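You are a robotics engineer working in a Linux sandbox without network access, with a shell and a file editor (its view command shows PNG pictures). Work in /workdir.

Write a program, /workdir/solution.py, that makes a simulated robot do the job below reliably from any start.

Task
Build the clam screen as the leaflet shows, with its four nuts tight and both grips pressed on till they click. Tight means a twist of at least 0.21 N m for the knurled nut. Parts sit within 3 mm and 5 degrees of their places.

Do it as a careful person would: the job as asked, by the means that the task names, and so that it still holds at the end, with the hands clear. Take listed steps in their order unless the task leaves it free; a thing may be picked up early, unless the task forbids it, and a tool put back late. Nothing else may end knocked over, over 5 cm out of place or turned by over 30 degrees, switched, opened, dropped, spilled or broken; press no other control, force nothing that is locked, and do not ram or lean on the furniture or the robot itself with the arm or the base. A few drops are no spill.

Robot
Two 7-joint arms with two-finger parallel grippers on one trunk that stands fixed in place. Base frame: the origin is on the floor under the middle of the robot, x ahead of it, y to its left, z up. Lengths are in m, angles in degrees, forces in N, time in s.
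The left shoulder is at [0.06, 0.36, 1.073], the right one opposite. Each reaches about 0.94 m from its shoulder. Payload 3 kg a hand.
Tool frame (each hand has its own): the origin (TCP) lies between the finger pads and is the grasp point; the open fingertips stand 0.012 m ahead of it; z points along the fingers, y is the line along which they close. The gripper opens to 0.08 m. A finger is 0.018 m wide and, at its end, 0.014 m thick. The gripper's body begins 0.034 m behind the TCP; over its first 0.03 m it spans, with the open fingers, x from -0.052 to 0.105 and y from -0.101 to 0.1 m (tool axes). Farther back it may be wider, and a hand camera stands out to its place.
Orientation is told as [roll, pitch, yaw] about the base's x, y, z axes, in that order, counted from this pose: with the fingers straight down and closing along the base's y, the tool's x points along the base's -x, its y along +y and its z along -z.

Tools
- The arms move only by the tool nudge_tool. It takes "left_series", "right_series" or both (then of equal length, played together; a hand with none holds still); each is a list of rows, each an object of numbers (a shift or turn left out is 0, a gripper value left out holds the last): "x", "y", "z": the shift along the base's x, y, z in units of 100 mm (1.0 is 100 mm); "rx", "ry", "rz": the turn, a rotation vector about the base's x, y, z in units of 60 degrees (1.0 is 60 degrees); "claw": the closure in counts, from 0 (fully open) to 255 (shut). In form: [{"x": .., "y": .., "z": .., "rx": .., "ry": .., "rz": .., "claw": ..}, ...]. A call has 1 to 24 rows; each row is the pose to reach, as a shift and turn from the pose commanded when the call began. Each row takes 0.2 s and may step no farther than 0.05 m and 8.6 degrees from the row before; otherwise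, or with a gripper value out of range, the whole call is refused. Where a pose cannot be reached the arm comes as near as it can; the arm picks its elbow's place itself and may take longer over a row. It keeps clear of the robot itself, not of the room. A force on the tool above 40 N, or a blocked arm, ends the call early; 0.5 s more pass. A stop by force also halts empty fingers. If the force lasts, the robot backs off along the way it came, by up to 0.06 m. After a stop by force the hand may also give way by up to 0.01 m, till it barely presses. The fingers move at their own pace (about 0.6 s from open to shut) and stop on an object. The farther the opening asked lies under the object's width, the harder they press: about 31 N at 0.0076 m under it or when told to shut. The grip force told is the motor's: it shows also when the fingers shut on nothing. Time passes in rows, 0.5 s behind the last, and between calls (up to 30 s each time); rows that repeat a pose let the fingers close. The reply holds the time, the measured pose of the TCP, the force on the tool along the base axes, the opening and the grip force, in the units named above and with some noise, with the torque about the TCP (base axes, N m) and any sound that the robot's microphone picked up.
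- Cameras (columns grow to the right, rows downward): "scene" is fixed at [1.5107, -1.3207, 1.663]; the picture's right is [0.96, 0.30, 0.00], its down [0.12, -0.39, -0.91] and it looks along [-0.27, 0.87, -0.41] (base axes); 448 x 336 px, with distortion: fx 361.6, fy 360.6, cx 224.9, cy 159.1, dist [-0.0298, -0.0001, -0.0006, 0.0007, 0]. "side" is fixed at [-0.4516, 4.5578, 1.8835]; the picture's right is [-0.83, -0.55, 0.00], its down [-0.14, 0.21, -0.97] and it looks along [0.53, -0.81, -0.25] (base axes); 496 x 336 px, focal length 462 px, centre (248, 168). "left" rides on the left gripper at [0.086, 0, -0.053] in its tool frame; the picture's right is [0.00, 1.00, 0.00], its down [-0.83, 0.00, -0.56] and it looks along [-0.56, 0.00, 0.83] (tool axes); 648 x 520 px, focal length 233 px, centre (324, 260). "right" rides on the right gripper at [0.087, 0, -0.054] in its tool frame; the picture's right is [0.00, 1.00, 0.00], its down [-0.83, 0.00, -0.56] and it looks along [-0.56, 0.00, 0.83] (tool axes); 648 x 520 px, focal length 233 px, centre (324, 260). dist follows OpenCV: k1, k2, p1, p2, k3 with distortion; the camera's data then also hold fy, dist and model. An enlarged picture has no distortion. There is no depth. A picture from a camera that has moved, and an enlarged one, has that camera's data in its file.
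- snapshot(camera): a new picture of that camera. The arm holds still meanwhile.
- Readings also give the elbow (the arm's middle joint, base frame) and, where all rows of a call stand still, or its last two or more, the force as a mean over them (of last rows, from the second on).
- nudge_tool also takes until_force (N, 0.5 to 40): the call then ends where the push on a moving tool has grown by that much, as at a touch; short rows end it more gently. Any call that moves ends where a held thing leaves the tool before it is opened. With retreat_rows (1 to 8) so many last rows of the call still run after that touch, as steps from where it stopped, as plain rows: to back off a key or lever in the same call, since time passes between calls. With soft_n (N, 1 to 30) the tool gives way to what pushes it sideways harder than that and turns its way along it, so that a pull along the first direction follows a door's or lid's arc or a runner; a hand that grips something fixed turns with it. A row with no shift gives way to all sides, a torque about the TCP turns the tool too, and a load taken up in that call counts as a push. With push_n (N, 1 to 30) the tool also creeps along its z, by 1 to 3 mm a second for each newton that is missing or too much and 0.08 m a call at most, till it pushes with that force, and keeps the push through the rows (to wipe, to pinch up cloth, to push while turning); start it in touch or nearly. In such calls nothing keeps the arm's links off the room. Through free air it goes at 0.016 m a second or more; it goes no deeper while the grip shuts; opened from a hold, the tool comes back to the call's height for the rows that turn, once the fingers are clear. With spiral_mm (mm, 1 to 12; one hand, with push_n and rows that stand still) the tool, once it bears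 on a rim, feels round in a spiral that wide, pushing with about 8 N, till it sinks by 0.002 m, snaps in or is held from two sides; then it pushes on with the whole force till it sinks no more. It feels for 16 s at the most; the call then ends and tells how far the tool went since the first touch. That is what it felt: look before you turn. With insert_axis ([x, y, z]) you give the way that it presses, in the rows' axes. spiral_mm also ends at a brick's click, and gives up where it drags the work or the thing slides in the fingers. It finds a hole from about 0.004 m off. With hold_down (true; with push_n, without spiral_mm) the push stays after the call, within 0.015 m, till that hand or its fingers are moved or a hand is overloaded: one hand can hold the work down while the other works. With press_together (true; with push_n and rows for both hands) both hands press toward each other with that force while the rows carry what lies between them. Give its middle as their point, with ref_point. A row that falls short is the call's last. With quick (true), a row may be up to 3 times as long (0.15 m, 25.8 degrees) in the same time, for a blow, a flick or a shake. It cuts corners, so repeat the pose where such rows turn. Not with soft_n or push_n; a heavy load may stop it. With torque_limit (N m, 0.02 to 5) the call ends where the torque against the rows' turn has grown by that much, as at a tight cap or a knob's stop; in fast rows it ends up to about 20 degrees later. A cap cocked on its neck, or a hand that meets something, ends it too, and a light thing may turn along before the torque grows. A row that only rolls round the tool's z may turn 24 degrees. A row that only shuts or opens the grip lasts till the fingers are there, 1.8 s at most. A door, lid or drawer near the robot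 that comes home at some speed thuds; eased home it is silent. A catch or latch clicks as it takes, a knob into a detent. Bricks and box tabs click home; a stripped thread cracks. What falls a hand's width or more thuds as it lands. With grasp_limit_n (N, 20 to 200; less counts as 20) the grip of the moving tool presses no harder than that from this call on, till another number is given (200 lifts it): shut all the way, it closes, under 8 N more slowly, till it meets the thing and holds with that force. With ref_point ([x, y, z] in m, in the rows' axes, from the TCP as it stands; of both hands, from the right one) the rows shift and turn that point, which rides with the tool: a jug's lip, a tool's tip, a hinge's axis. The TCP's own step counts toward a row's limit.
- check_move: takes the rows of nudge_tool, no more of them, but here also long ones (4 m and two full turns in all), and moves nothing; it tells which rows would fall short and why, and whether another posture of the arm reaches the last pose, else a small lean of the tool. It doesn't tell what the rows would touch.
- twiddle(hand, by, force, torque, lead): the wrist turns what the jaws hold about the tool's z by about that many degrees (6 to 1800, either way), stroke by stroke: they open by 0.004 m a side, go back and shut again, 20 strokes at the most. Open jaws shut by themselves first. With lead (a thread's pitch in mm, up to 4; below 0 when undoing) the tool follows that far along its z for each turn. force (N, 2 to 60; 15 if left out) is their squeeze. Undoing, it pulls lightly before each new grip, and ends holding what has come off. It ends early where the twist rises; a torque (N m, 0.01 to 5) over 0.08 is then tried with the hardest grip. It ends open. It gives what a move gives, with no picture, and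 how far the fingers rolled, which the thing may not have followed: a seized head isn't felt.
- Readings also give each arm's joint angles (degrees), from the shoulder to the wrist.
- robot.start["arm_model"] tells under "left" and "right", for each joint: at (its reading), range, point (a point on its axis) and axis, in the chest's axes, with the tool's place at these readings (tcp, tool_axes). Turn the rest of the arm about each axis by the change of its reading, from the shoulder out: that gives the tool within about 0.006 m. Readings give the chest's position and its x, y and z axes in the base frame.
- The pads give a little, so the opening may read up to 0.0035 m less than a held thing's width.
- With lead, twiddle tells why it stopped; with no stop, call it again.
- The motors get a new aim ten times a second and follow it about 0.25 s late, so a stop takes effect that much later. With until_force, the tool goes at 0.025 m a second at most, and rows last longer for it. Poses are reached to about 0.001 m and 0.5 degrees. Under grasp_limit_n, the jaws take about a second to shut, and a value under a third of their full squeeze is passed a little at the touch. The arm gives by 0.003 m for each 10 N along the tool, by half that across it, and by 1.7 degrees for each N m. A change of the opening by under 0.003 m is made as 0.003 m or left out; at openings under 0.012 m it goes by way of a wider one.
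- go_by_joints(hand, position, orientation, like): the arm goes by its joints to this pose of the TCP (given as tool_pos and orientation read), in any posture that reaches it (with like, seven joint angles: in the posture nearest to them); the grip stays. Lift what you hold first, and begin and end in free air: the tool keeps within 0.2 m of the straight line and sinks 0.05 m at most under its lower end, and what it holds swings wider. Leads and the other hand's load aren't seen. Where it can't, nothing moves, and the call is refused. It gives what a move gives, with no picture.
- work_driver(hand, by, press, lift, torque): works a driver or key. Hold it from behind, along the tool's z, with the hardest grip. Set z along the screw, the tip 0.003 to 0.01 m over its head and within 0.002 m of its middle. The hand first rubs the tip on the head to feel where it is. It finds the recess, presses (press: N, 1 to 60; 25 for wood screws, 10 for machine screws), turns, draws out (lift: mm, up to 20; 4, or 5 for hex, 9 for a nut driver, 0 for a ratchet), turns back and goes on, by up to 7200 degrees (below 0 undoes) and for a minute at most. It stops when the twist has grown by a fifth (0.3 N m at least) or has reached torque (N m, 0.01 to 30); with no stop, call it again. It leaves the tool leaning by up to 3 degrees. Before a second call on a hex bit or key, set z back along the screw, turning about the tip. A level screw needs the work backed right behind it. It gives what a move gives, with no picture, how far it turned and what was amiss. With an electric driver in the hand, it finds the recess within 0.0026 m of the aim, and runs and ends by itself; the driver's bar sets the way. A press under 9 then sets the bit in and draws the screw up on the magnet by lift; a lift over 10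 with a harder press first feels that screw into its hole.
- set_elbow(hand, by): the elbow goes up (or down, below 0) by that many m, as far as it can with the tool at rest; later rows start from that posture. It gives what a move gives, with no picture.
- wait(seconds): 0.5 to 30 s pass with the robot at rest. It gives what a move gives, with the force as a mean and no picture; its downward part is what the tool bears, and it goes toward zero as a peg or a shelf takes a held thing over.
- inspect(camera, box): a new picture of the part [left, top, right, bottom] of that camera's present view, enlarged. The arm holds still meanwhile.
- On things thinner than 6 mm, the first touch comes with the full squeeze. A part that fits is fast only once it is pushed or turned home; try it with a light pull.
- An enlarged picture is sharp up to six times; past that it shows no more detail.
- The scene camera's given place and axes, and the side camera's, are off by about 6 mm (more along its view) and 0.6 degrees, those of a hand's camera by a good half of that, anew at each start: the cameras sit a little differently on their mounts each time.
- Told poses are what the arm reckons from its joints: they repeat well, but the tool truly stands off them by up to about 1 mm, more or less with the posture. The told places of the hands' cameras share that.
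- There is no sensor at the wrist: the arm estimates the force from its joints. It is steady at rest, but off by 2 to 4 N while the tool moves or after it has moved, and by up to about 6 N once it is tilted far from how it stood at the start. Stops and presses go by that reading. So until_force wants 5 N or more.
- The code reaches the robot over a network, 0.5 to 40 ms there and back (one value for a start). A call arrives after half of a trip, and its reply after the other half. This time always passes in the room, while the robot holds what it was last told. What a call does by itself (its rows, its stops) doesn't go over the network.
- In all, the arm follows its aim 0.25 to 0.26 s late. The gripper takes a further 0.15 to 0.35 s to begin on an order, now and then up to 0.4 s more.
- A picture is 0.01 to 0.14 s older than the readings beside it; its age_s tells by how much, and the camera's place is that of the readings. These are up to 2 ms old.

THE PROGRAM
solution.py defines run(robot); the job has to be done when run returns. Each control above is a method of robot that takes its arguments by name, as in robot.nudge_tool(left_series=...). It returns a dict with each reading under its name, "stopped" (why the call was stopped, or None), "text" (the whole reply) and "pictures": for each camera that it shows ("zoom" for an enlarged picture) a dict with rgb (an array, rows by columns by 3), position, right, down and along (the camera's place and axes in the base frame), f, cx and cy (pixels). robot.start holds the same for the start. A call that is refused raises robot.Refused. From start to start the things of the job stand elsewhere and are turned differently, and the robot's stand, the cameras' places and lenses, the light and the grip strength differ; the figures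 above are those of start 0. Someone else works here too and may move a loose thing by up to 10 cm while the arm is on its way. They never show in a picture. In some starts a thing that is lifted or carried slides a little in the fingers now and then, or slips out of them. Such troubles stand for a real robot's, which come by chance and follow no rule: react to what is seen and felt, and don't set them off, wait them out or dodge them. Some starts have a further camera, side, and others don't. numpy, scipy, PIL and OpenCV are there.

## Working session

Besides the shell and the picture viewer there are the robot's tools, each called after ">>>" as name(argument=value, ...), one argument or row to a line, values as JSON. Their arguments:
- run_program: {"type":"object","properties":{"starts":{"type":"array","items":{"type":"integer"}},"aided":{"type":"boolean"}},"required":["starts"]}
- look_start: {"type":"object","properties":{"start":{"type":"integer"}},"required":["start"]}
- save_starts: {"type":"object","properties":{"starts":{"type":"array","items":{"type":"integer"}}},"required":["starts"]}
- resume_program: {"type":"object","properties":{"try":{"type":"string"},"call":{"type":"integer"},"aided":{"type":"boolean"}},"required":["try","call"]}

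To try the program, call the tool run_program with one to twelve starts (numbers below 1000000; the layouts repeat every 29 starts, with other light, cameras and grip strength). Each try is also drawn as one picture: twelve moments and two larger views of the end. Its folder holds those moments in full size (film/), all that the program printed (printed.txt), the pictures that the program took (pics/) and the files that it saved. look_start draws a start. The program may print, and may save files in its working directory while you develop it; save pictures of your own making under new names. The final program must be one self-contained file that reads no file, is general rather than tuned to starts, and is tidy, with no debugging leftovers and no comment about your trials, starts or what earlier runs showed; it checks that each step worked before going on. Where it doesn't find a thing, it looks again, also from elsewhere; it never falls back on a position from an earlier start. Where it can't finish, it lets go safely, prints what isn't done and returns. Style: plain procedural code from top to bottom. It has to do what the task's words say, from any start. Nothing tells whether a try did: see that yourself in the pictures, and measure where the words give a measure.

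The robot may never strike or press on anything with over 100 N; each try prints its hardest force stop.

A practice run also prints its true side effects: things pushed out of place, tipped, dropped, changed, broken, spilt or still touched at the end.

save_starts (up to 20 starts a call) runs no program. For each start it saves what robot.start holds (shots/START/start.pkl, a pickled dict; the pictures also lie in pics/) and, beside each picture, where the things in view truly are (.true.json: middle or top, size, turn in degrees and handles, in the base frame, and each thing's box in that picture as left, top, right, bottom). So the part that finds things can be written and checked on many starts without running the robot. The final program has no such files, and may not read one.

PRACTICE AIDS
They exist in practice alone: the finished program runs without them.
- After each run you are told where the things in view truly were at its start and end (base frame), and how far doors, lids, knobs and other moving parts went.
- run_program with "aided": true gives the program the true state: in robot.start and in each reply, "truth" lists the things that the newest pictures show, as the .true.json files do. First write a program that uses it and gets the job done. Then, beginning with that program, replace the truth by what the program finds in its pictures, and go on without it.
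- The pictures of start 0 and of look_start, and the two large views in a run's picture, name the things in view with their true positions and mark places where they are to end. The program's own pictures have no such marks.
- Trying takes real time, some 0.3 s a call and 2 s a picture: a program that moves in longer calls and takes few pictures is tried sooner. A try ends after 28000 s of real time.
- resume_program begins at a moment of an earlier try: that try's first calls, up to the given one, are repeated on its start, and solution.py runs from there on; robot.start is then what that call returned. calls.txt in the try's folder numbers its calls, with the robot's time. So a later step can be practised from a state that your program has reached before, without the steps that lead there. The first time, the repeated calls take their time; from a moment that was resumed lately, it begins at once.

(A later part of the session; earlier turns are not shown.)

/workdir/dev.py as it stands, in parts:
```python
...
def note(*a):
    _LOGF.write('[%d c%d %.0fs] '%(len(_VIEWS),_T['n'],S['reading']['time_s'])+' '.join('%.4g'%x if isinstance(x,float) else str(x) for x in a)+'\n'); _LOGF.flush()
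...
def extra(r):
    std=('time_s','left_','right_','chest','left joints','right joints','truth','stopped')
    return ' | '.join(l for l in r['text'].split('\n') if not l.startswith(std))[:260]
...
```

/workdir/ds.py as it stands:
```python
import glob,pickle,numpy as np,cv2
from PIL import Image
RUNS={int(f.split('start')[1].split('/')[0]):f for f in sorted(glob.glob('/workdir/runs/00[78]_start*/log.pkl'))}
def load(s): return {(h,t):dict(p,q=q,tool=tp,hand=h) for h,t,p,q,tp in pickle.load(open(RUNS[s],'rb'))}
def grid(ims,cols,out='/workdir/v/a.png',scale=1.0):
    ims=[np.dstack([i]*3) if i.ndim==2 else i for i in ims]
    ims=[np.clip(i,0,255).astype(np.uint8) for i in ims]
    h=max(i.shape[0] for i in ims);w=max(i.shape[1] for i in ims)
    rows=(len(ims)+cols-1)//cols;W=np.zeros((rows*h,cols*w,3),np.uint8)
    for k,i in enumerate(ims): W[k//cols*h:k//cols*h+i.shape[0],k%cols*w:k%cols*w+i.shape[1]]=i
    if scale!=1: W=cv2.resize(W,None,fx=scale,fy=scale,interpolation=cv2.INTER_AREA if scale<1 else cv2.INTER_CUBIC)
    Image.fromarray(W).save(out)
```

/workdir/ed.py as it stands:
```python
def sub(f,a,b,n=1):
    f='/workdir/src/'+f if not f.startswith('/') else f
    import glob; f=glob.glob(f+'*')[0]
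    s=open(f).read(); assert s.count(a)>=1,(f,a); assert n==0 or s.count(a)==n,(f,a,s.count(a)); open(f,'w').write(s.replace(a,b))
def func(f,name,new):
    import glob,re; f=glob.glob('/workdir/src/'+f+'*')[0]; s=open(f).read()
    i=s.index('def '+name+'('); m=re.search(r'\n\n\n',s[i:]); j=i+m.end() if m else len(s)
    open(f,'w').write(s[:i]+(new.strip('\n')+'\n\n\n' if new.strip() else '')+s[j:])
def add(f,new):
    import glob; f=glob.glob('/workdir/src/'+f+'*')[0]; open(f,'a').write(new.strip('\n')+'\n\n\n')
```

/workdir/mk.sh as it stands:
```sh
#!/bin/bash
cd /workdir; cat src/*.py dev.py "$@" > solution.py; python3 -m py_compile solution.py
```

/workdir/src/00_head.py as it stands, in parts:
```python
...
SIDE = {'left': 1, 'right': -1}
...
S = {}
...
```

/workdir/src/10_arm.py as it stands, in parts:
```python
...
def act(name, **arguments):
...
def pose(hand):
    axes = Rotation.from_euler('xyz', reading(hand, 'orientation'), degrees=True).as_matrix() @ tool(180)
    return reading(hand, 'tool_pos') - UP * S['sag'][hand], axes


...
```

```bash
cd /workdir && cat src/7*.py
```

```text
# ---------------------------------------------------------------- getting about

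def home(hand):
    return np.array([0.45, 0.42 * SIDE[hand], 1.05]), tool(90 * SIDE[hand])


def load_points(hand):
    """Points of the hand and of what it holds, in the tool's frame."""
    shapes = [BODY[::3], finger_points(0.08)]
    if S['hold'][hand]:
        length, width, height = SIZE[S['hold'][hand]['kind']]
        box = lattice((-length / 2, length / 2), (-width / 2, width / 2), (-height / 2, height / 2), step=0.03)
        shapes.append(placed(S['hold'][hand], box))
    return np.concatenate(shapes)


def route(hand, stations, step):
    poses, start = [], S['aim'][hand]
    for station in stations:
        if np.linalg.norm(station[0] - start[0]) > 1e-4 or not np.allclose(station[1], start[1], atol=1e-3):
            poses += path(hand, start, station, step)
            start = station
    return poses + [stations[-1]]


def travel(hand, point, axes, width=None):
    """Rises clear of the work, crosses over, drawing the arm in where it must, and comes down to the pose."""
    for other in SIDE:
        if other != hand and np.linalg.norm(point - home(hand)[0]) > 0.001:
            park(other)
    shape = load_points(hand)
    tall = ndimage.maximum_filter(S['ground'], 15) > 0.9
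    safe = 0.812 if built('grip') else 0.79
    ends = [S['aim'][hand], (np.array(point, float), axes)]
    near_by = np.linalg.norm(ends[0][0] - ends[1][0]) < 0.15 and np.allclose(ends[0][1], ends[1][1], atol=0.2)
    for pull in (0, 0.05, 0.1, 0.15, 0.2):
        inward = [towards(bearing(hand, p)) * (0 if near_by else np.clip(reach_from(hand, p) - 0.76 + 2 * pull, 0, 0.1 + pull))
                  for p, _ in ends]
        gates = [(p - shift, r) for (p, r), shift in zip(ends, inward)]
        swept = np.array([p + shape @ r.T for p, r in path(hand, *gates, 0.02)])
        if not tall[cell_of(swept)].any():
            break
    level = safe + max(-(shape @ r.T)[:, 2].min() for _, r in path(hand, *gates, 1) + ends)
    stations = [(at_height(p, max(p[2], level)), r) for p, r in (ends[0], *gates, ends[1])] + ends[1:]
    stopped = play({hand: route(hand, stations, 0.03 if S['hold'][hand] else 0.045)}, width)['stopped']
    if stopped:
        raise Trouble(stopped)


def park(hand):
    if np.linalg.norm(S['aim'][hand][0] - home(hand)[0]) > 0.01:
        travel(hand, *home(hand))
        if np.abs(postures(hand, [home(hand)])[0][0] - reading(hand, 'joint angles')).max() > 25:
            repose(hand, *home(hand))


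def survey_views(shift=0.):
    views = []
    for hand in sorted(SIDE, key=lambda hand: -np.linalg.norm(S['aim'][hand][0] - home(hand)[0])):
        for y in (0., 0.34):
            travel(hand, (0.63 + shift, (y + shift) * SIDE[hand], 1.03 - shift / 2), tool(0, 28), 0.08)
            views.append(look(hand))
    return views


def calibrate(hand, marks):
    """Finds how the hand's camera sits on its mount from the holes of the nuts, seen from all round."""
    sign = SIDE[hand]
    plans = []
    for mark in sorted(marks, key=lambda mark: np.linalg.norm(marks - mark, axis=1).sum()):
        poses = []
        for side, pitch, roll, pixel in ((20, 42, 0, (324, 280)), (20, 0, 0, (324, 110)), (60, 0, 25, (450, 260)),
                                         (100, 0, -25, (200, 260)), (130, 30, 0, (324, 130)), (180, -25, 0, (324, 280)),
                                         (180, 0, 0, (324, 110)), (240, 0, 0, (324, 280))):
            axes = tool(bearing(hand, mark) + side * sign, pitch, roll * sign)
            point = eye_pose(mark, axes, 0.1, pixel)[0]
            ray = eye_pose(mark, axes, 1.1, pixel)[0] - point
            poses.append((point + ray * max(0.06, (0.84 - point[2]) / ray[2]), axes))
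        plans.append([p for p, slack in zip(poses, postures(hand, poses)[1]) if slack > 5 and p[0][0] < 0.82])
    sights = []
    for point, axes in max(plans, key=len):
        travel(hand, point, axes)
        view = look(hand)
        for i, mark in enumerate(marks):
            if in_sight(view, mark + lattice((-0.02, 0.02), (-0.02, 0.02), (0, 0), step=0.02)[None]).all():
                found = hole_at(view, mark, 0.014)
                if found is not None and np.linalg.norm(found - view['eye']) < 0.35:
                    sights.append((view, i, project(view, found), np.linalg.norm(found - view['eye']) / view['f']))

    def misses(x):
        places = marks + np.c_[x[7:].reshape(-1, 2), np.zeros(len(marks))]
        seen = [(project(mounted(view, x), places[i]) - pixel) * scale / 0.0003 for view, i, pixel, scale in sights]
        return np.concatenate(seen + [x / np.r_[[0.005] * 3, [0.01] * 3, 0.002, [0.02] * (len(x) - 7)]])

    result = least_squares(misses, np.zeros(7 + 2 * len(marks)), loss='soft_l1', x_scale=1e-3)
    doubt = np.sqrt(np.diag(np.linalg.inv(result.jac.T @ result.jac)))
    e = np.hypot(*result.fun[:2 * len(sights)].reshape(-1, 2).T) * 0.3  #D
    note('cal', hand, [len(p) for p in plans], len(sights), (result.x[:3] * 1000).round(1), np.degrees(result.x[3:6]).round(2), 'dz %.1f' % (result.x[6] * 1000), 'res %.2f %.2f' % (np.median(e), e.max()), 'sd', (doubt[:7] * 1000).round(1))  #D
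    S['mount'][hand], S['sag'][hand] = result.x[:6], result.x[6]
    S['aim'][hand] = pose(hand)


# ---------------------------------------------------------------- taking and setting down

def two_views(hand, point, axes):
    """Pictures from beside and from straight above a grasp, where the hand then stays."""
    above = point + UP * 0.085
    aside = unit(at_height(axes[:, 1], 0)) * 0.07
    views = []
    for spot in (min(above + aside, above - aside, key=lambda p: reach_from(hand, p)), above):
        travel(hand, spot, axes, 0.08)
        views.append(look(hand))
    return views


def refit(views, part):
    """The part as close views show it; a small one that is about at the table's height rests on it."""
    if part['kind'] not in ('nut', 'grip'):
        return fit(views, part, 0.007, (0.02, 5))
    found = fit_grip(views, part, 0.006) if part['kind'] == 'grip' else fit(views, part, 0.006, (0.003, 0.1))
    rest = 0.732 if part['kind'] == 'grip' else 0.729
    if abs(found['at'][2] - rest) < 0.004:
        found = fit(views, dict(found, at=at_height(found['at'], rest)), 0.002, (0.00002, 0.1))
    if part['kind'] == 'grip':
        return found
    hole = hole_at(views[-1], found['at'] + UP * 0.009, 0.003)
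    return dict(found, seen=0.) if hole is None else dict(found, at=hole - UP * 0.009)


def take(hand, part, hold):
    """Looks closely at a loose part, grips it and checks the grip; False if it lies otherwise than planned."""
    found = refit(two_views(hand, *tool_pose(part, hold)), part)
    note('take', hand, brief(part), '->', brief(found), errors(found), 'hold', hold['at'], hold['opening'], hold['cost'])  #D
    if found['seen'] < 0.45:
        S['failed'].append(tool_pose(part, hold))
        raise Trouble('a %s is not where it was seen' % NAME[part['kind']])
    moved = apart(found, part)
    part.update(found)
    if moved > 0.012:
        return False
    point, axes = tool_pose(part, hold)
    S['failed'].append((point, axes))
    move(hand, point + UP * 0.03, axes, hold['opening'], step=0.015)
    move(hand, point, step=0.005, until_force=9)
    S['loose'] = [other for other in S['loose'] if other is not part]
    S['hold'][hand] = levelled(hold)
    S['origin'][hand] = carried(hand)
    set_jaws(hand, 0)
    show(hand, 'gripped')  #D
    check_hold(hand)
    return True


def check_hold(hand):
    if abs(reading(hand, 'gripper_width') + 0.001 - S['hold'][hand]['width']) > 0.004:
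        raise Trouble('the fingers do not hold the %s' % NAME[S['hold'][hand]['kind']])


def lift(hand):
    move(hand, S['aim'][hand][0] + UP * 0.02, step=0.005)
    check_hold(hand)


def let_go(hand, play_room):
    set_jaws(hand, min(reading(hand, 'gripper_width') + 0.001 + play_room, 0.08))
    S['hold'][hand] = None
    move(hand, S['aim'][hand][0] + UP * 0.04, step=0.02)


def set_down(hand, goal):
    """Carries what the hand holds to a place on the table and leaves it there."""
    point, axes = tool_pose(goal, S['hold'][hand])
    travel(hand, point + UP * 0.035, axes)
    if reading(hand, 'gripper_width') < 0.002:
        raise Trouble('the %s has left the fingers' % NAME[goal['kind']])
    advance(hand, point + UP * 0.0005, step=0.004, until_force=7)
    show(hand, 'set')  #D
    S['loose'].append({key: carried(hand)[key] for key in ('kind', 'at', 'axes')})
    let_go(hand, 0.012)


def shift_part(part, users, keep_out):
    """Moves a small part to a free spot, handy for the first of the arms `users` that this can be done for."""
    top = heights(things(but=part))
    for user in users:
        goals = free_spots(part, user, keep_out)
        plans = [(*best_way(hand, ways_to_take(hand, part, False)[:30:3], goals, top), hand) for hand in SIDE
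                 if reach_from(hand, part['at']) < 0.89]
        cost, hold, goal, hand = min(plans, key=lambda plan: plan[0], default=(np.inf,) * 4)
        if np.isfinite(cost):
            note('shift', user, cost, brief(goal))  #D
            if take(hand, part, hold):
                lift(hand)
                set_down(hand, goal)
            return
    raise Trouble('a %s cannot be moved' % NAME[part['kind']])


def drag_frame(first, last, grips):
    """Takes a post of the frame in each hand and slides it from one place to the other."""
    for hand in SIDE:
        park(hand)
    starts = {hand: (ends[0], axes) for hand, (ends, axes) in grips.items()}
    together({hand: (point + UP * 0.1, axes) for hand, (point, axes) in starts.items()}, 0.04, 0.08)
    frame = fit([look(hand) for hand in SIDE], S['frame'], 0.006, rims=frame_rims())
    note('drag', brief(S['frame']), brief(frame), last)  #D
    if frame['seen'] < 0.35 or apart(frame, S['frame']) > 0.006:
        raise Trouble('the frame is not where it was seen')
    posts = {hand: (point - S['frame']['at']) @ S['frame']['axes'] for hand, (point, _) in starts.items()}
    first = np.r_[frame['at'][:2], first[2] + wrap(heading(frame['axes'][:, 0]) - first[2])]

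    def poses_at(place, rise):
        frame = make_frame(place, rise)
        return {hand: (placed(frame, posts[hand]), starts[hand][1]) for hand in SIDE}

    together(poses_at(first, 0.04), 0.015, 0.026)
    together(poses_at(first, 0), 0.005, until_force=10)
    play({hand: [S['aim'][hand]] * 4 for hand in SIDE}, 0)
    for hand in SIDE: show(hand, 'post')  #D
    if not all(0.002 < reading(hand, 'gripper_width') < 0.011 for hand in SIDE):
        raise Trouble('the fingers missed a post of the frame')
    count = 3 + int((np.hypot(*(last - first)[:2]) + 0.003 * abs(last[2] - first[2])) / 0.009)
    way = [poses_at(first, 0.004)] * 2 + [poses_at(place, 0.004) for place in np.linspace(first, last, count)]
    way += [poses_at(last, 0.002), poses_at(last, 0)]
    stopped = play({hand: [poses[hand] for poses in way] for hand in SIDE})['stopped']
    for hand in SIDE: show(hand, 'dragged')  #D
    if stopped:
        raise Trouble(stopped)
    play({hand: [S['aim'][hand]] * 4 for hand in SIDE}, 0.026)
    together(poses_at(last, 0.1), 0.03)
    S['frame'] = make_frame(last)
    S['frame'] = fit([look(hand) for hand in SIDE], S['frame'], 0.008, rims=frame_rims())
    note('dragged', brief(S['frame']))  #D
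    together({hand: home(hand) for hand in SIDE}, 0.045)


def together(goals, step, width=None, **options):
    series = {hand: path(hand, S['aim'][hand], goal, step) for hand, goal in goals.items()}
    count = max(map(len, series.values())) + 1
    stopped = play({hand: poses + poses[-1:] * (count - len(poses)) for hand, poses in series.items()}, width, **options)['stopped']
    if stopped:
        raise Trouble(stopped)


def bring_frame():
    """Slides the frame to where the arms can work on it, clearing its way first; tells whether anything was moved."""
    for count in range(12):
        start = place_of(S['frame'])
        way = plan_slide() if stretch(start[None])[0] > 0.775 else None
        if way is None:
            return count > 0
        swept = np.any([footprint(make_frame(place), 0.012) for place in way], 0)
        in_way = [part for part in loose('nut', 'grip') if (footprint(part, 0) & swept).any()]
        if in_way:
            in_way.sort(key=lambda part: -part['at'][1])
            part = next((part for part in in_way if any(ways_to_take(hand, part, False) for hand in SIDE)), in_way[0])
            middle = np.median([other['at'][1] for other in loose(part['kind'])])
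            users = ['left', 'right'] if part['at'][1] > middle else ['right', 'left']
            shift_part(part, users, ndimage.binary_dilation(swept, iterations=3))
            continue
        for last in way[:3:-4]:
            grips = abs(last[2] - start[2]) < 50 and plan_drag(start, last)
            if grips:
                drag_frame(start, last, grips)
                break
        else:
            raise Trouble('the hands cannot get at the frame')
    return True
```

```bash
cd /workdir && cat src/8*.py src/9*.py dev.py e5.py e6.py st.py lg.py
```

```text
# ---------------------------------------------------------------- building

def make_seats():
    """The places of all parts in the order of the leaflet, in the frame's own axes."""
    seats = [make_part('blue', 0, v, 0.018, 0) for v in (-0.085, 0.085)]
    seats += [make_part('bar', 0.033 * i, 0, 0.022, 90) for i in range(-3, 4)]
    seats += [make_part('red', 0, v, 0.0305, 0) for v in (-0.085, 0.085)]
    seats += [make_part('nut', u, v, 0.044, 0) for u, v, _, _ in STUDS]
    seats += [dict(kind='grip', at=np.array([u, v, 0.040]), axes=turn([0, math.pi / 2, 0])) for u, v, _, _ in PEGS]
    return [dict(seat, filled=False, fast=seat['kind'] not in ('nut', 'grip')) for seat in seats]


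def seat_goal(seat, yaw, rise=0.):
    """The seat in the room, with its part turned and raised."""
    goal = on_frame(seat)
    return dict(goal, at=goal['at'] + UP * rise, axes=spin(yaw) @ goal['axes'], yaw=yaw)


def plan_part(seat):
    """The easiest (cost, hold, goal, hand, part) for filling a seat."""
    kind = seat['kind']
    goals = [seat_goal(seat, yaw, 0.008 * (kind == 'grip')) for yaw in range(0, 360, 20 if kind in ('nut', 'grip') else 180)]
    plans = [(np.inf, None, None, None, None)]
    for part in loose(kind):
        top = heights(things(but=part))
        for hand in SIDE:
            if reach_from(hand, part['at']) < 0.95:
                ways = ways_to_take(hand, part, True)[:24 if kind == 'nut' else 90]
                plans.append((*best_way(hand, ways, goals, top), hand, part))
    return min(plans, key=lambda plan: plan[0])


def sight_held(hand, view):
    """Notes where the held part really sits in the fingers."""
    check_hold(hand)
    note('carried', errors(carried(hand)), 'w', reading(hand, 'gripper_width'), reading(hand, 'grasp_force'))  #D
    if S['hold'][hand]['kind'] in ('blue', 'red'):
        part = fit([view], carried(hand), 0.005, (0.001, 1.5))
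        point, axes = view['tool']
        note('held', brief(part), 'shift', ((part['at'] - carried(hand)['at']) @ axes * 1000).round(2), Rotation.from_matrix(axes.T @ part['axes'] @ carried(hand)['axes'].T @ axes).as_rotvec(degrees=True).round(2))  #D
        if part['seen'] > 0.4:
            S['hold'][hand] = dict(S['hold'][hand], at=(part['at'] - point) @ axes, axes=axes.T @ part['axes'])
    view['hidden'] = [corners(carried(hand))]


def sight_frame(views):
    before = make_frame(place_of(S['frame']))
    frame = fit(views, before, 0.005, (0.00002, 0.01), frame_rims())
    note('frame', brief(frame), errors(frame), (frame['doubt'][[0, 1, 5]] * 1000).round(2))  #D
    if frame['seen'] < 0.35 or apart(frame, before) > 0.008:
        raise Trouble('the frame is not where it was seen')
    S['frame'] = frame


def hover(hand, point, axes):
    """Goes to a pose over the frame, measuring the frame and any held part on the way."""
    across = unit(at_height(axes[:, 1], 0)) * 0.045
    views = []
    for spot in (min(point + across, point - across, key=lambda p: np.linalg.norm(p - S['frame']['at'])), point):
        travel(hand, spot, axes)
        views.append(look(hand))
        if S['hold'][hand]:
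            sight_held(hand, views[-1])
    sight_frame(views)


def put_in(hand, seat, yaw):
    """Lowers the held part into its seat, a nut as far as its thread and a grip part of the way, and lets go."""
    def pose_over(rise):
        return tool_pose(seat_goal(seat, yaw, rise), S['hold'][hand])

    # Heights over the seat: where the part meets its stud, notch or peg, how far it is lowered, and how far it must get.
    entry, end, enough = {'blue': (0.039, 0, 0.0025), 'red': (0.023, 0, 0.0025), 'bar': (0.010, 0, 0.0025),
                          'nut': (0.014, 0, 0.0095), 'grip': (0.023, 0.008, 0.013)}[seat['kind']]
    for _ in range(3):
        hover(hand, *pose_over(0.791 - corners(on_frame(seat))[:, 2].min()))
        move(hand, *pose_over(entry + 0.004), step=0.005, until_force=12)
        show(hand, 'entry')  #D
        if not advance(hand, *pose_over(max(entry - 0.008, end + 0.002)), step=0.0015, until_force=7):
            advance(hand, *pose_over(end), step=0.003, until_force=8)
        note('down %.1f' % ((pose(hand)[0][2] - pose_over(0)[0][2]) * 1000), reading(hand, 'contact_force'), bool(S['reading']['stopped']))  #D
        check_hold(hand)
        if pose(hand)[0][2] - pose_over(0)[0][2] < enough:
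            break
        move(hand, S['aim'][hand][0] + UP * 0.012, step=0.004)
    else:
        raise Trouble('a %s does not go into its seat' % NAME[seat['kind']])
    seat['filled'] = True
    S['failed'].pop()
    if seat['kind'] == 'nut':
        S['hold'][hand] = None
        screw_down(hand, seat)
    else:
        let_go(hand, 0.02 if seat['kind'] == 'grip' else 0.007)


def draw_rack(hand):
    """Where bars lie beyond reach, draws their rack a little nearer by the bar that the hand has just gripped."""
    farthest = max([reach_from(hand, bar['at']) for bar in loose('bar')], default=0)
    if farthest < 0.852 or S['rack drawn'] or len(loose('bar')) < 2:
        return
    S['rack drawn'] = True
    start = carried(hand)['at']
    shift = towards(bearing(hand, start)) * -min(farthest - 0.83, 0.042)
    move(hand, S['aim'][hand][0] + shift, step=0.003, until_force=20)
    show(hand, 'drawn')  #D
    for part in loose('bar') + [S['origin'][hand]]:
        part['at'] = part['at'] + shift
    move(hand, S['aim'][hand][0] + towards(bearing(hand, start)) * 0.001)


def fill(seat):
    """Brings a part to its seat or, where none can be brought as things lie, makes that possible."""
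    cost, hold, goal, hand, part = plan_part(seat)
    kind = seat['kind']
    if hand:
        note('plan', cost, hand, brief(part), brief(goal), np.degrees(split(hand, *tool_pose(part, hold))[0]).round())  #D
        if take(hand, part, hold):
            if kind == 'bar':
                draw_rack(hand)
            lift(hand)
            put_in(hand, seat, goal['yaw'])
    elif not loose(kind):
        raise Trouble('a %s is not in sight' % NAME[kind])
    elif not bring_frame():
        if kind not in ('nut', 'grip'):
            raise Trouble('the hands cannot get at a %s' % NAME[kind])
        user = min(SIDE, key=lambda hand: reach_from(hand, on_frame(seat)['at']))
        shift_part(min(loose(kind), key=lambda part: reach_from(user, part['at'])), [user], footprint(S['frame'], 0.03))


# ---------------------------------------------------------------- making fast

def reach_for(seat, rise, width):
    """Brings the handier hand, pointing down, over a nut or grip on the frame; returns the hand."""
    point = on_frame(seat)['at'] + UP * rise
    top = heights(S['loose'] + [S['frame']] + [on_frame(other) for other in built() if other is not seat])
    options = []
    for hand in SIDE:
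        poses = [(point, tool(bearing(hand, point) + side * SIDE[hand])) for side in range(45, 240, 15)]
        options += [(cost + reach_from(hand, point), hand, axes) for cost, (_, axes) in zip(strain(hand, poses, top, width), poses)]
    cost, hand, axes = min(options, key=lambda option: option[0])
    if not np.isfinite(cost):
        raise Trouble('the hands cannot get at a %s on the frame' % NAME[seat['kind']])
    travel(hand, point + UP * 0.06, axes, width)
    hover(hand, point + UP * 0.05, axes)
    return hand


def screw_down(hand, seat):
    """Runs down and tightens the nut between the fingers."""
    for _ in range(6):
        snug = act('twiddle', hand=hand, by=1800, lead=1.0, torque=0.25)['stopped']
        S['aim'][hand] = pose(hand)
        show(hand, 'twiddle')  #D
        if snug and tighten(hand):
            seat['fast'] = True
            move(hand, S['aim'][hand][0] + UP * 0.04, step=0.02)
            return
    raise Trouble('a nut does not get tight')


def tighten(hand):
    """Turns the nut between the open fingers with the hardest grip; tells whether the twist came up."""
    point, axes = S['aim'][hand]
    ahead = split(hand, point, axes)[1] - bearing(hand, point) - 135 * SIDE[hand]
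    move(hand, point, spin(max(-20 - ahead, 0)) @ axes)
    width = set_jaws(hand, 0)
    twists = [reading(hand, 'wrist_torque')[2]]
    while len(twists) < 18 and max(twists) - twists[0] < 0.5:
        move(hand, point, spin(-5) @ S['aim'][hand][1])
        twists.append(reading(hand, 'wrist_torque')[2])
    note('twists', round(ahead), width, reading(hand, 'grasp_force'), np.array(twists))  #D
    set_jaws(hand, 0.042)
    return max(twists) > 0.25


def press_home(seat):
    """Presses the grip that stands on its peg with the fingertips till it clicks."""
    hand = reach_for(seat, 0.045, 0)
    head = on_frame(seat)['at'] + UP * 0.044
    move(hand, head + UP * 0.028, step=0.01, until_force=12)
    touched = advance(hand, head - UP * 0.006, step=0.003, until_force=6)
    note('touch %.1f' % ((pose(hand)[0][2] - head[2]) * 1000), touched, S['sounds'][-60:])  #D
    seat['filled'] = bool(touched)
    for push in (24, 30, 30) if touched else ():
        play({hand: [S['aim'][hand]] * 12}, push_n=push)
        note('pressed %.1f' % ((pose(hand)[0][2] - head[2]) * 1000), reading(hand, 'contact_force'))  #D
        seat['fast'] = S['sounds'].count('snap') > sum(other['fast'] for other in built('grip'))
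        if seat['fast']:
            break
    move(hand, head + UP * 0.04, step=0.02)
    if not seat['fast']:
        raise Trouble('a grip does not click home')


def fasten(seat):
    if seat['kind'] == 'grip':
        press_home(seat)
    else:
        hand = reach_for(seat, 0.009, 0.042)
        move(hand, on_frame(seat)['at'] + UP * 0.009, step=0.005, until_force=9)
        screw_down(hand, seat)


# ---------------------------------------------------------------- the job

def get_ready():
    """Raises the hands, learns the table and calibrates the hands' cameras."""
    together({hand: home(hand) for hand in SIDE}, 0.045, 0.08)
    views = survey_views()
    for view in views[::2]:
        learn_table(view)
    S['top'] = table_top(views)
    marks = []
    for nut in find_nuts(views, S['top'] > 0):
        if nut['seen'] > 0.3 and all(np.linalg.norm(at_height(nut['at'], 0.738) - mark) > 0.02 for mark in marks):
            marks.append(at_height(nut['at'], 0.738))
    if not marks:
        raise Trouble('no nut is in sight')
    for hand in reversed(SIDE):
        calibrate(hand, np.array(marks))
    views = [mounted(view) for view in views]
    S['top'] = table_top(views)
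    take_stock(views)


def free_hands():
    """Puts back what a hand still holds, and raises the hands out of the work."""
    for hand in SIDE:
        S['aim'][hand] = pose(hand)
    for hand in SIDE:
        if S['hold'][hand] and reading(hand, 'gripper_width') > 0.002:
            set_down(hand, S['origin'][hand])
        S['hold'][hand] = None
        if pose(hand)[0][2] < 0.82:
            let_go(hand, 0.007)


def build():
    """Works through the leaflet, looking over each layer before it is covered."""
    for _ in range(80):
        seat = next((seat for seat in S['seats'] if not (seat['filled'] and seat['fast'])), None)
        if seat is None:
            return
        if seat['filled']:
            fasten(seat)
            continue
        if not built():
            bring_frame()
        fill(seat)
        if seat['kind'] in ('blue', 'bar', 'red') and len(built(seat['kind'])) == NEEDED[seat['kind']]:
            take_stock(survey_views())
            checkpoint(seat['kind'])  #D
    raise Trouble('the work does not advance')


def run(robot):
    S.update(robot=robot, reading=robot.start, sounds='', usual={}, seats=make_seats(), loose=[], failed=[], origin={},
             ground=np.full(GRID.shape[:2], TABLE), mount={hand: np.zeros(6) for hand in SIDE},
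             sag=dict.fromkeys(SIDE, 0.), hold=dict.fromkeys(SIDE))
    S['rack drawn'] = False
    S['aim'] = {hand: pose(hand) for hand in SIDE}
    for attempt in range(8):
        try:
            if 'frame' in S:
                free_hands()
                take_stock(survey_views((0, -0.03, 0.03)[attempt % 3]))
            else:
                get_ready()
            checkpoint('stock%d' % attempt)  #D
            build()
            break
        except (Trouble, robot.Refused) as trouble:
            note('TROUBLE', trouble, where())  #D
            print('Looking again:', str(trouble)[:70])
    for hand in SIDE:
        try:
            free_hands()
            park(hand)
        except (Trouble, robot.Refused) as trouble:
            print('The %s hand is not parked: %s' % (hand, trouble))
    for seat in S['seats']:
        if not (seat['filled'] and seat['fast']):
            print('Not done: a %s is not %s.' % (NAME[seat['kind']], 'fast' if seat['filled'] else 'in its seat'))


import pickle,sys,traceback
_LOGF=open('log.txt','w'); _VIEWS=[]; _T={'truth':[],'n':0}
np.set_printoptions(precision=4,suppress=True,linewidth=250)
_NAME={'frame':'screen frame','blue':'notched strip','red':'clamp strip','bar':'screen bar','nut':'knurled nut','grip':'hand grip'}
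def note(*a):
    _LOGF.write('[%d c%d %.0fs] '%(len(_VIEWS),_T['n'],S['reading']['time_s'])+' '.join('%.4g'%x if isinstance(x,float) else str(x) for x in a)+'\n'); _LOGF.flush()
def watch(name,r):
    _T['n']+=1
    if name=='snapshot': _T['truth']=r.get('truth') or []
    for l in r['text'].splitlines():
        if l.startswith('heard') or 'left the' in l or 'slip' in l: note('!!',name,l[:200])
def where():
    return ' < '.join(f.name for f in traceback.extract_tb(sys.exc_info()[2])[:0:-1])
def errors(p):
    c=[t for t in _T['truth'] if t['name']==_NAME[p['kind']]]
    if not c: return '-'
    t=min(c,key=lambda t:np.linalg.norm(t['centre']-p['at']));e=(np.array(t['centre'])-p['at'])*1000
    if p['kind']=='frame': e[2]=0
    if np.abs(e).max()>40: return 'X'
    dy=wrap(t['yaw']+(90 if p['kind']=='bar' else 0)-heading(p['axes'][:,0]),180)
    return 'E%.0f,%.0f,%.0f'%tuple(e)+('' if p['kind']=='nut' else ' y%.0f'%dy)+' t%d'%t['tilt']
def extra(r):
    std=('time_s','left_','right_','chest','left joints','right joints','truth','stopped')
    return ' | '.join(l for l in r['text'].split('\n') if not l.startswith(std))[:260]
def show(h,tag=''):
    r=S['reading']; d=(pose(h)[0]-S['aim'][h][0])*1000
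    note(tag,h[0],pose(h)[0],'off',d.round(1),'F',r[h+'_contact_force'],'T',r[h+'_wrist_torque'],'w',r[h+'_gripper_width'],r[h+'_grasp_force'],(r['stopped'] or '')[:90],extra(r))
def brief(p):
    return '%s %s y%.2f t%.1f%s'%(p['kind'],p['at'],heading(p['axes'][:,0]),np.degrees(np.arcsin(np.clip(p['axes'][2,0],-1,1))),' seen %.2f miss %.2f'%(p['seen'],p['miss']) if 'seen' in p else '')+(' other %.2f'%p['other'] if 'other' in p else '')
def keep(v):
    v={k:x for k,x in v.items() if k not in('layers','rgb')}|{'png':cv2.imencode('.png',v['rgb'],[cv2.IMWRITE_PNG_COMPRESSION,1])[1],'truth':_T['truth'],'held':S['hold'][v['hand']],'frame':S.get('frame'),'filled':[s['filled'] for s in S['seats']]}
    _VIEWS.append(v)
def dump(name='state'):
    pickle.dump({k:v for k,v in S.items() if k!='robot'},open(name+'.pkl','wb'))
def checkpoint(name):
    note('CHECKPOINT',name); dump(name)
def restore(robot,path):
    S.update(pickle.load(open(path,'rb'))); S['robot']=robot; S['reading']=robot.start if 'left_tool_pos' in robot.start else S['reading']
def guarded(f):
    def run(robot):
        try: f(robot)
        except Exception: note(traceback.format_exc()); print(traceback.format_exc()[-600:])
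        finally: note('END'); dump(); pickle.dump(_VIEWS,open('views.pkl','wb'))
    return run
run=guarded(run)
def tz(hand,n=12):
    t=[]
    for _ in range(n): act('wait',seconds=0.5); t.append(reading(hand,'wrist_torque')[2])
    return '%.3f sd %.3f'%(np.mean(t),np.std(t))
def nut(hand):
    act('snapshot',camera=hand); p=pose(hand)[0]
    t=min([t for t in _T['truth'] if t['name']=='knurled nut'],key=lambda t:np.linalg.norm(t['centre']-p))
    return t['yaw'],t['centre'][2],'tool',round(split(hand,*pose(hand))[1],1),round(split(hand,*S['aim'][hand])[1],1)
@guarded
def run(robot):
    restore(robot,'/workdir/runs/017_start5/red.pkl'); h='left'
    act('wait',seconds=0.5); S['aim']={k:pose(k) for k in SIDE}
    note('rest',tz(h,20))
    t=[]
    for _ in range(6): act('wait',seconds=4); t.append(reading(h,'wrist_torque')[2])
    note('long waits',np.array(t)); note(S['reading']['text'][:600])
    for _ in range(4):
        r=act('twiddle',hand=h,by=1800,lead=1.0,torque=0.21); S['aim'][h]=pose(h); show(h,'twiddle'); note(nut(h))
        if r['stopped']: break
    p,a=S['aim'][h]
    ahead = split(h,p,a)[1] - bearing(h,p) - 135
    move(h,p,spin(60-ahead)@a); note('open after ccw',tz(h))
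    move(h,p,spin(-15)@S['aim'][h][1]); note('open after cw',tz(h))
    set_jaws(h,0); note('shut',tz(h),nut(h),reading(h,'grasp_force'))
    for d in (5,5,5,5,10,10,20,20):
        move(h,p,spin(-d)@S['aim'][h][1]); note('turn',d,tz(h),nut(h))
    t=[]
    for _ in range(24):
        play({h:[(p,spin(-2)@S['aim'][h][1])]}); t.append(reading(h,'wrist_torque')[2])
    note('creep',np.mean(t),np.std(t),nut(h))
    set_jaws(h,0.042); note('open',tz(h),nut(h))
    t=[]
    for _ in range(24):
        play({h:[(p,spin(-1)@S['aim'][h][1])]}); t.append(reading(h,'wrist_torque')[2])
    note('creep open',np.mean(t),np.std(t),nut(h))
    for lim in (0.15,0.2,0.25,0.3):
        move(h,p,spin(40)@S['aim'][h][1]); set_jaws(h,0); a0=split(h,*pose(h))[1]; A=S['aim'][h][1]
        r=play({h:[(p,spin(-2*i)@A) for i in range(1,21)]},torque_limit=lim); note('limit',lim,r['stopped'],round(split(h,*pose(h))[1]-a0,1),nut(h)); set_jaws(h,0.042)
    r=act('twiddle',hand=h,by=360,lead=1.0,torque=0.21); S['aim'][h]=pose(h); show(h,'twiddle'); note(nut(h))
import pickle,glob,numpy as np,cv2,os
from ds import grid
def lib():
    g={}
    exec(''.join(open(f).read() for f in sorted(glob.glob('/workdir/src/*.py'))),g); return g
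def state(run):
    return pickle.load(open(glob.glob(f'/workdir/runs/{run}{"" if "start" in run else "*"}/state.pkl')[0],'rb'))
def rect(g,v,origin,ex,ey,nx,ny,res,tick=0.005):
    a=(np.arange(nx)-nx/2+.5)*res;b=(np.arange(ny)-ny/2+.5)*res
    P=np.array(origin)+a[None,:,None]*np.array(ex)-b[:,None,None]*np.array(ey)
    im=g['sample'](v,v['rgb'],P).copy()
    im=np.clip(255*(im/255.)**0.8,0,255).astype(np.uint8)
    for i in range(-100,101):
        for j in range(-100,101):
            x=int(nx/2+i*tick/res);y=int(ny/2-j*tick/res)
            if 0<=x<nx and 0<=y<ny: im[y,x]=(0,255,0);
            if i==0 and j==0: cv2.drawMarker(im,(x,y),(255,0,0),cv2.MARKER_CROSS,9)
    return im
def views(run):
    V=pickle.load(open(glob.glob(f'/workdir/runs/{run}{"" if "start" in run else "*"}/views.pkl')[0],'rb'))
    class L(list):
        def __getitem__(s,i):
            if isinstance(i,slice): return [s[k] for k in range(*i.indices(len(s)))]
            v=list.__getitem__(s,i);return dict(v,rgb=cv2.imdecode(v['png'],1),layers={})
    return L(V)
class R: start=pickle.load(open('/workdir/shots/0/start.pkl','rb'))
def setup(run,name='state'):
    g=lib();g['S'].update(pickle.load(open(glob.glob(f'/workdir/runs/{run}{"" if "start" in run else "*"}/{name}.pkl')[0],'rb')));g['S']['robot']=R
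    np.set_printoptions(precision=4,suppress=True,linewidth=200)
    g['note']=print;g['brief']=lambda p:'%s %s y%.2f t%.1f%s'%(p['kind'],p['at'],g['heading'](p['axes'][:,0]),np.degrees(np.arcsin(p['axes'][2,0])),' seen %.2f miss %.2f'%(p['seen'],p['miss']) if 'seen' in p else '')
    return g,g['S'],views(run)
def overlay(g,v,part,rims=None,span=0.0015,z=2,im=None):
    im=cv2.resize(v['rgb'],None,fx=z,fy=z,interpolation=cv2.INTER_CUBIC) if im is None else im
    for rim,m in rims or [(g['rim_of'](part['kind']),(g['MATERIAL'][part['kind']],))]:
        l,e,n,gr,mass=g['edge_marks'](v,g['layer'](v,m),part,rim,span)
        for a,b,c in zip(g['project'](v,g['placed'](part,l))*z,g['project'](v,e)*z,mass):
            cv2.circle(im,tuple(int(x) for x in a),3,(0,255,0),1)
            if c>0.3: cv2.circle(im,tuple(int(x) for x in b),1,(255,255,0),-1)
    return im
def inhand(g,v,hold):
    p,a=v['tool'];return dict(hold,at=p+a@hold['at'],axes=a@hold['axes'])
import sys,re,glob
def story(f,limit=900):
    out=[];kind=''
    for l in open(f):
        m=re.match(r'\[(\d+) c(\d+) (\d+)s\] (.*)',l)
        if not m: 
            if 'Error' in l: out.append('EXC:'+l.strip()[:80])
            continue
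        v,c,t,x=m.groups();w=x.split()
        if w[0]=='plan': out.append('|%s%s@%s'%(w[2][0].upper(),w[3][:2],v))
        elif w[0]=='shift': out.append('|sh@'+v)
        elif w[0]=='down': out.append(w[1])
        elif w[0]=='drag': out.append('|DRAG')
        elif w[0]=='drawn': out.append('drawn')
        elif w[0]=='twiddle': out.append('tw')
        elif w[0]=='twists': out.append('T')
        elif w[0] in('touch','pressed','felt','spiral'): out.append(w[0][0]+w[1])
        elif w[0]=='TROUBLE': out.append('<<%s@%s c%s>>'%(' '.join(w[1:])[:44],v,c))
        elif w[0]=='!!': out.append('!'+' '.join(w[2:]).replace('stopped in row','')[:38]+'!')
        elif w[0]=='END': out.append('END %ss'%t)
    return ' '.join(out)[:limit]
if __name__=='__main__':
    lim=int(sys.argv[2]) if len(sys.argv)>2 else 900
    for f in sorted(glob.glob('/workdir/runs/%s*/log.txt'%sys.argv[1]),key=lambda f:int(f.split('start')[1].split('/')[0])):
        print(f.split('start')[1].split('/')[0],story(f,lim))
```

```bash
cd /workdir && sed -n 340,356p runs/015_start2/calls.txt | cut -c1-260; grep -n "twiddle\|twist" runs/015_start2/log.txt | cut -c1-330 | head; ls runs/015_start2; cat runs/018_start5/log.txt | cut -c1-300
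```

```text
340 555.8 s nudge_tool
341 555.8 s snapshot
342 557.2 s nudge_tool
343 557.2 s snapshot
344 559.8 s nudge_tool
345 559.8 s snapshot
346 560.8 s wait
347 562.2 s nudge_tool
348 624.4 s twiddle
349 684.7 s twiddle
350 748.5 s twiddle
351 749.5 s wait
352 749.5 s snapshot
353 751.2 s nudge_tool
354 752.1 s nudge_tool
355 753.1 s nudge_tool
356 754.0 s nudge_tool
6:[0 748s] tw l [0.74   0.1377 0.7785] off [0. 0. 0.] F [-0.1, 0.5, 1.1] T [-0.15, 0.09, -0.01] w 0.0428 0 the twist at the wrist rose to the torque asked for fingers rolled: 551.0 | strokes: 6 | stopped: the twist at the wrist rose to the torque asked for
calls.txt
film
film.png
log.txt
pics
printed.txt
snug.pkl
solution.py
state.pkl
views.pkl
[0 c21 855s] rest -0.106 sd 0.007
[0 c27 882s] long waits [-0.11 -0.1  -0.1  -0.1  -0.11 -0.11]
[0 c27 882s] time_s: 882.0
left_tool_pos: [0.7379, 0.1244, 0.7859]
left_orientation: [0.2, 0.1, -75.2]
left_contact_force: [1.1, -0.1, 0.2]
left_mean force: [1.05, -0.11, 0.28]
left_wrist_torque: [0.0, 0.0, -0.11]
left_gripper_width: 0.0269
left_grasp_force: 27.1
left_joint angles: [24.6, 51.7, -6.7, 83.4, 7.2, 45.2, -59.8]
left_elbow: [0.3361, 0.2441, 1.2039]
right_tool_pos: [0.45, -0.4194, 1.0498]
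right_orientation: [0.0, -0.1, 90.3]
right_contact_force: [1.7, 3.7, 0.5]
right_mean force: [1.73, 3.54, 0.56]
right_wrist_torque: [-0.16, 0.34, -0.13]
right_gripper_width: 0.08
right_grasp_force: 0.0
right_joi
[0 c28 945s] twiddle l [0.7375 0.1244 0.7832] off [0. 0. 0.] F [-0.1, -1.2, 0.5] T [0.21, 0.04, -0.26] w 0.0429 0  fingers rolled: 1050.0 | strokes: 7
[0 c29 945s] (30.0, 0.777, 'tool', -45.5, -45.5)
[0 c30 1007s] twiddle l [0.7378 0.1235 0.7811] off [0. 0. 0.] F [-0.5, 0.3, -0.7] T [-0.09, 0.04, -0.11] w 0.0417 0  fingers rolled: 910.0 | strokes: 6
[0 c31 1007s] (-161.0, 0.774, 'tool', -55.9, -55.9)
[0 c32 1040s] twiddle l [0.7373 0.1241 0.7806] off [0. 0. 0.] F [0.1, -1.4, -0.1] T [0.06, -0.09, -0.27] w 0.0417 0 the twist at the wrist rose to the torque asked for fingers rolled: 184.0 | strokes: 4
[0 c33 1040s] (-4.0, 0.774, 'tool', 101.0, 101.0)
[0 c46 1055s] open after ccw -0.093 sd 0.006
[0 c59 1068s] open after cw -0.006 sd 0.005
[0 c73 1082s] shut -0.061 sd 0.149 (-4.0, 0.774, 'tool', 160.9, 160.8) 27.0
[0 c87 1096s] turn 5 -0.053 sd 0.136 (-8.0, 0.774, 'tool', 156.1, 155.8)
[0 c101 1109s] turn 5 0.020 sd 0.104 (-11.0, 0.774, 'tool', 151.3, 150.8)
[0 c115 1122s] turn 5 0.051 sd 0.105 (-11.0, 0.774, 'tool', 146.2, 145.8)
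[0 c129 1136s] turn 5 -0.018 sd 0.113 (-11.0, 0.774, 'tool', 140.8, 140.8)
[0 c143 1149s] turn 10 0.023 sd 0.091 (-11.0, 0.774, 'tool', 130.8, 130.8)
[0 c157 1163s] turn 10 -0.023 sd 0.083 (-12.0, 0.774, 'tool', 121.2, 120.8)
[0 c171 1177s] turn 20 -0.131 sd 0.086 (-11.0, 0.774, 'tool', 100.7, 100.8)
[0 c185 1190s] turn 20 0.008 sd 0.024 (-11.0, 0.774, 'tool', 81.1, 80.8)
[0 c210 1208s] creep 0.08667 0.1741 (-12.0, 0.774, 'tool', 33.3, 32.8)
[0 c224 1222s] open -0.058 sd 0.004 (-12.0, 0.774, 'tool', 33.0, 32.8)
[0 c249 1240s] creep open -0.1325 0.07854 (-12.0, 0.774, 'tool', 8.9, 8.8)
[0 c253 1244s] limit 0.15 stopped in row 2 (left hand): the torque grew by the amount asked; the commanded pose is now the measured one -0.6 (-12.0, 0.774, 'tool', 48.3, 48.3)
[0 c258 1250s] limit 0.2 stopped in row 2 (left hand): the torque grew by the amount asked; the commanded pose is now the measured one -0.5 (-12.0, 0.774, 'tool', 88.5, 88.5)
[0 c263 1256s] limit 0.25 stopped in row 5 (left hand): the torque grew by the amount asked; the commanded pose is now the measured one -6.2 (-12.0, 0.774, 'tool', 122.4, 122.4)
[0 c268 1264s] limit 0.3 stopped in row 8 (left hand): the torque grew by the amount asked; the commanded pose is now the measured one -11 (-12.0, 0.774, 'tool', 151.7, 151.7)
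[0 c270 1278s] twiddle l [0.737  0.1243 0.7808] off [0. 0. 0.] F [-1.5, -0.8, 0.7] T [-0.04, 0.07, 0.02] w 0.0421 0.1 the twist at the wrist rose to the torque asked for fingers rolled: 1.0 | strokes: 2
[0 c271 1278s] (-12.0, 0.774, 'tool', 150.3, 150.3)
[0 c271 1278s] END
```

```bash
cd /workdir
cat > e7.py <<'EOF'
def nut(hand):
    act('snapshot',camera=hand); p=pose(hand)[0]
    t=min([t for t in _T['truth'] if t['name']=='knurled nut'],key=lambda t:np.linalg.norm(t['centre']-p))
    return t['yaw'],t['centre'][2]
@guarded
def run(robot):
    S.update(robot=robot, reading=robot.start, sounds='', mount={hand: np.zeros(6) for hand in SIDE}, sag=dict.fromkeys(SIDE, 0.), hold=dict.fromkeys(SIDE)); h='left'
    act('wait',seconds=0.5); S['aim']={k:pose(k) for k in SIDE}
    note(nut(h))
    for _ in range(3):
        r=act('twiddle',hand=h,by=1800,lead=1.0,force=8); note('free',extra(r),nut(h))
        if r['stopped']: break
    for T in (0.06,0.1,0.1,0.15,0.15,0.2,0.2,0.25,0.25,0.3,0.3,0.35,0.35,0.4,0.4,0.5,0.7):
        r=act('twiddle',hand=h,by=90,lead=1.0,torque=T); note(T,extra(r),nut(h))
EOF
./mk.sh e7.py
```

```text
(no output)
```

>>> resume_program(
  try="015_start2",
  call=349,
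  aided=true,
)

```text
start 2: the program ran to its end; ended at 1139 s after 40 calls; force stops 0; side effects: none; picture: runs/019_start2/film.png
truly, at the start (base frame, m): screen frame middle [0.776, 0.0, 0.749], turned 92.0 degrees; notched strip middle [0.743, 0.445, 0.728], turned 2.0 degrees; clamp strip middle [0.747, 0.266, 0.736], turned 9.0 degrees; notched strip middle [0.739, 0.32, 0.74], turned 9.0 degrees; clamp strip middle [0.731, 0.373, 0.736], turned 9.0 degrees; screen bar middle [0.651, -0.288, 0.738], turned -6.0 degrees; screen bar middle [0.693, -0.292, 0.738], turned -6.0 degrees; screen bar middle [0.736, -0.296, 0.738], turned -6.0 degrees; screen bar middle [0.779, -0.3, 0.738], turned -6.0 degrees; screen bar middle [0.822, -0.304, 0.738], turned -6.0 degrees; screen bar middle [0.865, -0.308, 0.738], turned -6.0 degrees; screen bar middle [0.909, -0.313, 0.738], turned 174.0 degrees; hand grip middle [0.604, 0.03, 0.732], turned 154.0 degrees; hand grip middle [0.591, -0.104, 0.732], turned 93.0 degrees; knurled nut middle [0.572, -0.195, 0.729], turned 60.0 degrees; knurled nut middle [0.639, -0.034, 0.729], turned 101.0 degrees
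truly, at the end (base frame, m): screen frame middle [0.659, -0.001, 0.749], turned 93.0 degrees; notched strip middle [0.574, -0.005, 0.748], turned 93.0 degrees; clamp strip middle [0.574, -0.004, 0.76], turned 93.0 degrees; notched strip middle [0.744, 0.002, 0.748], turned 92.0 degrees; clamp strip middle [0.743, 0.003, 0.76], turned 92.0 degrees; screen bar middle [0.663, -0.101, 0.752], turned 93.0 degrees; screen bar middle [0.662, -0.067, 0.752], turned -88.0 degrees; screen bar middle [0.658, -0.002, 0.752], turned 92.0 degrees; screen bar middle [0.66, -0.035, 0.752], turned 92.0 degrees; screen bar middle [0.657, 0.031, 0.752], turned 92.0 degrees; screen bar middle [0.657, 0.064, 0.752], turned -88.0 degrees; screen bar middle [0.655, 0.097, 0.752], turned 92.0 degrees; hand grip middle [0.69, 0.519, 0.732], turned -66.0 degrees; hand grip middle [0.695, -0.457, 0.732], turned -89.0 degrees; knurled nut middle [0.738, 0.138, 0.774], turned 134.0 degrees; knurled nut middle [0.565, 0.209, 0.729], turned 84.0 degrees
```

```bash
cd /workdir && cut -c1-260 runs/019_start2/log.txt
```

```text
[0 c2 686s] (-17.0, 0.775)
[0 c4 754s] free fingers rolled: 631.0 | strokes: 7 (142.0, 0.774)
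[0 c5 803s] !! twiddle stopped: it turns too hard, or the strokes slip, at about 0.49 N m
[0 c6 803s] free fingers rolled: 137.0 | strokes: 7 (137.0, 0.774)
[0 c8 817s] 0.06 fingers rolled: 0.0 | strokes: 2 (137.0, 0.774)
[0 c10 831s] 0.1 fingers rolled: 15.0 | strokes: 2 (137.0, 0.774)
[0 c12 845s] 0.1 fingers rolled: 1.0 | strokes: 2 (137.0, 0.774)
[0 c14 858s] 0.15 fingers rolled: 0.0 | strokes: 2 (136.0, 0.774)
[0 c16 867s] 0.15 fingers rolled: 90.0 | strokes: 2 (136.0, 0.774)
[0 c18 880s] 0.2 fingers rolled: 1.0 | strokes: 2 (136.0, 0.774)
[0 c20 897s] 0.2 fingers rolled: 90.0 | strokes: 2 (136.0, 0.774)
[0 c22 930s] 0.25 fingers rolled: 90.0 | strokes: 4 (135.0, 0.774)
[0 c24 972s] 0.25 fingers rolled: 90.0 | strokes: 4 (135.0, 0.774)
[0 c26 1005s] 0.3 fingers rolled: 90.0 | strokes: 4 (135.0, 0.774)
[0 c28 1025s] 0.3 fingers rolled: 1.0 | strokes: 2 (135.0, 0.774)
[0 c30 1042s] 0.35 fingers rolled: 90.0 | strokes: 2 (134.0, 0.774)
[0 c32 1060s] 0.35 fingers rolled: 90.0 | strokes: 2 (134.0, 0.774)
[0 c34 1084s] 0.4 fingers rolled: 90.0 | strokes: 2 (134.0, 0.774)
[0 c36 1100s] 0.4 fingers rolled: 90.0 | strokes: 2 (134.0, 0.774)
[0 c38 1124s] 0.5 fingers rolled: 90.0 | strokes: 2 (134.0, 0.774)
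[0 c40 1139s] 0.7 fingers rolled: 90.0 | strokes: 2 (134.0, 0.774)
[0 c40 1139s] END
```

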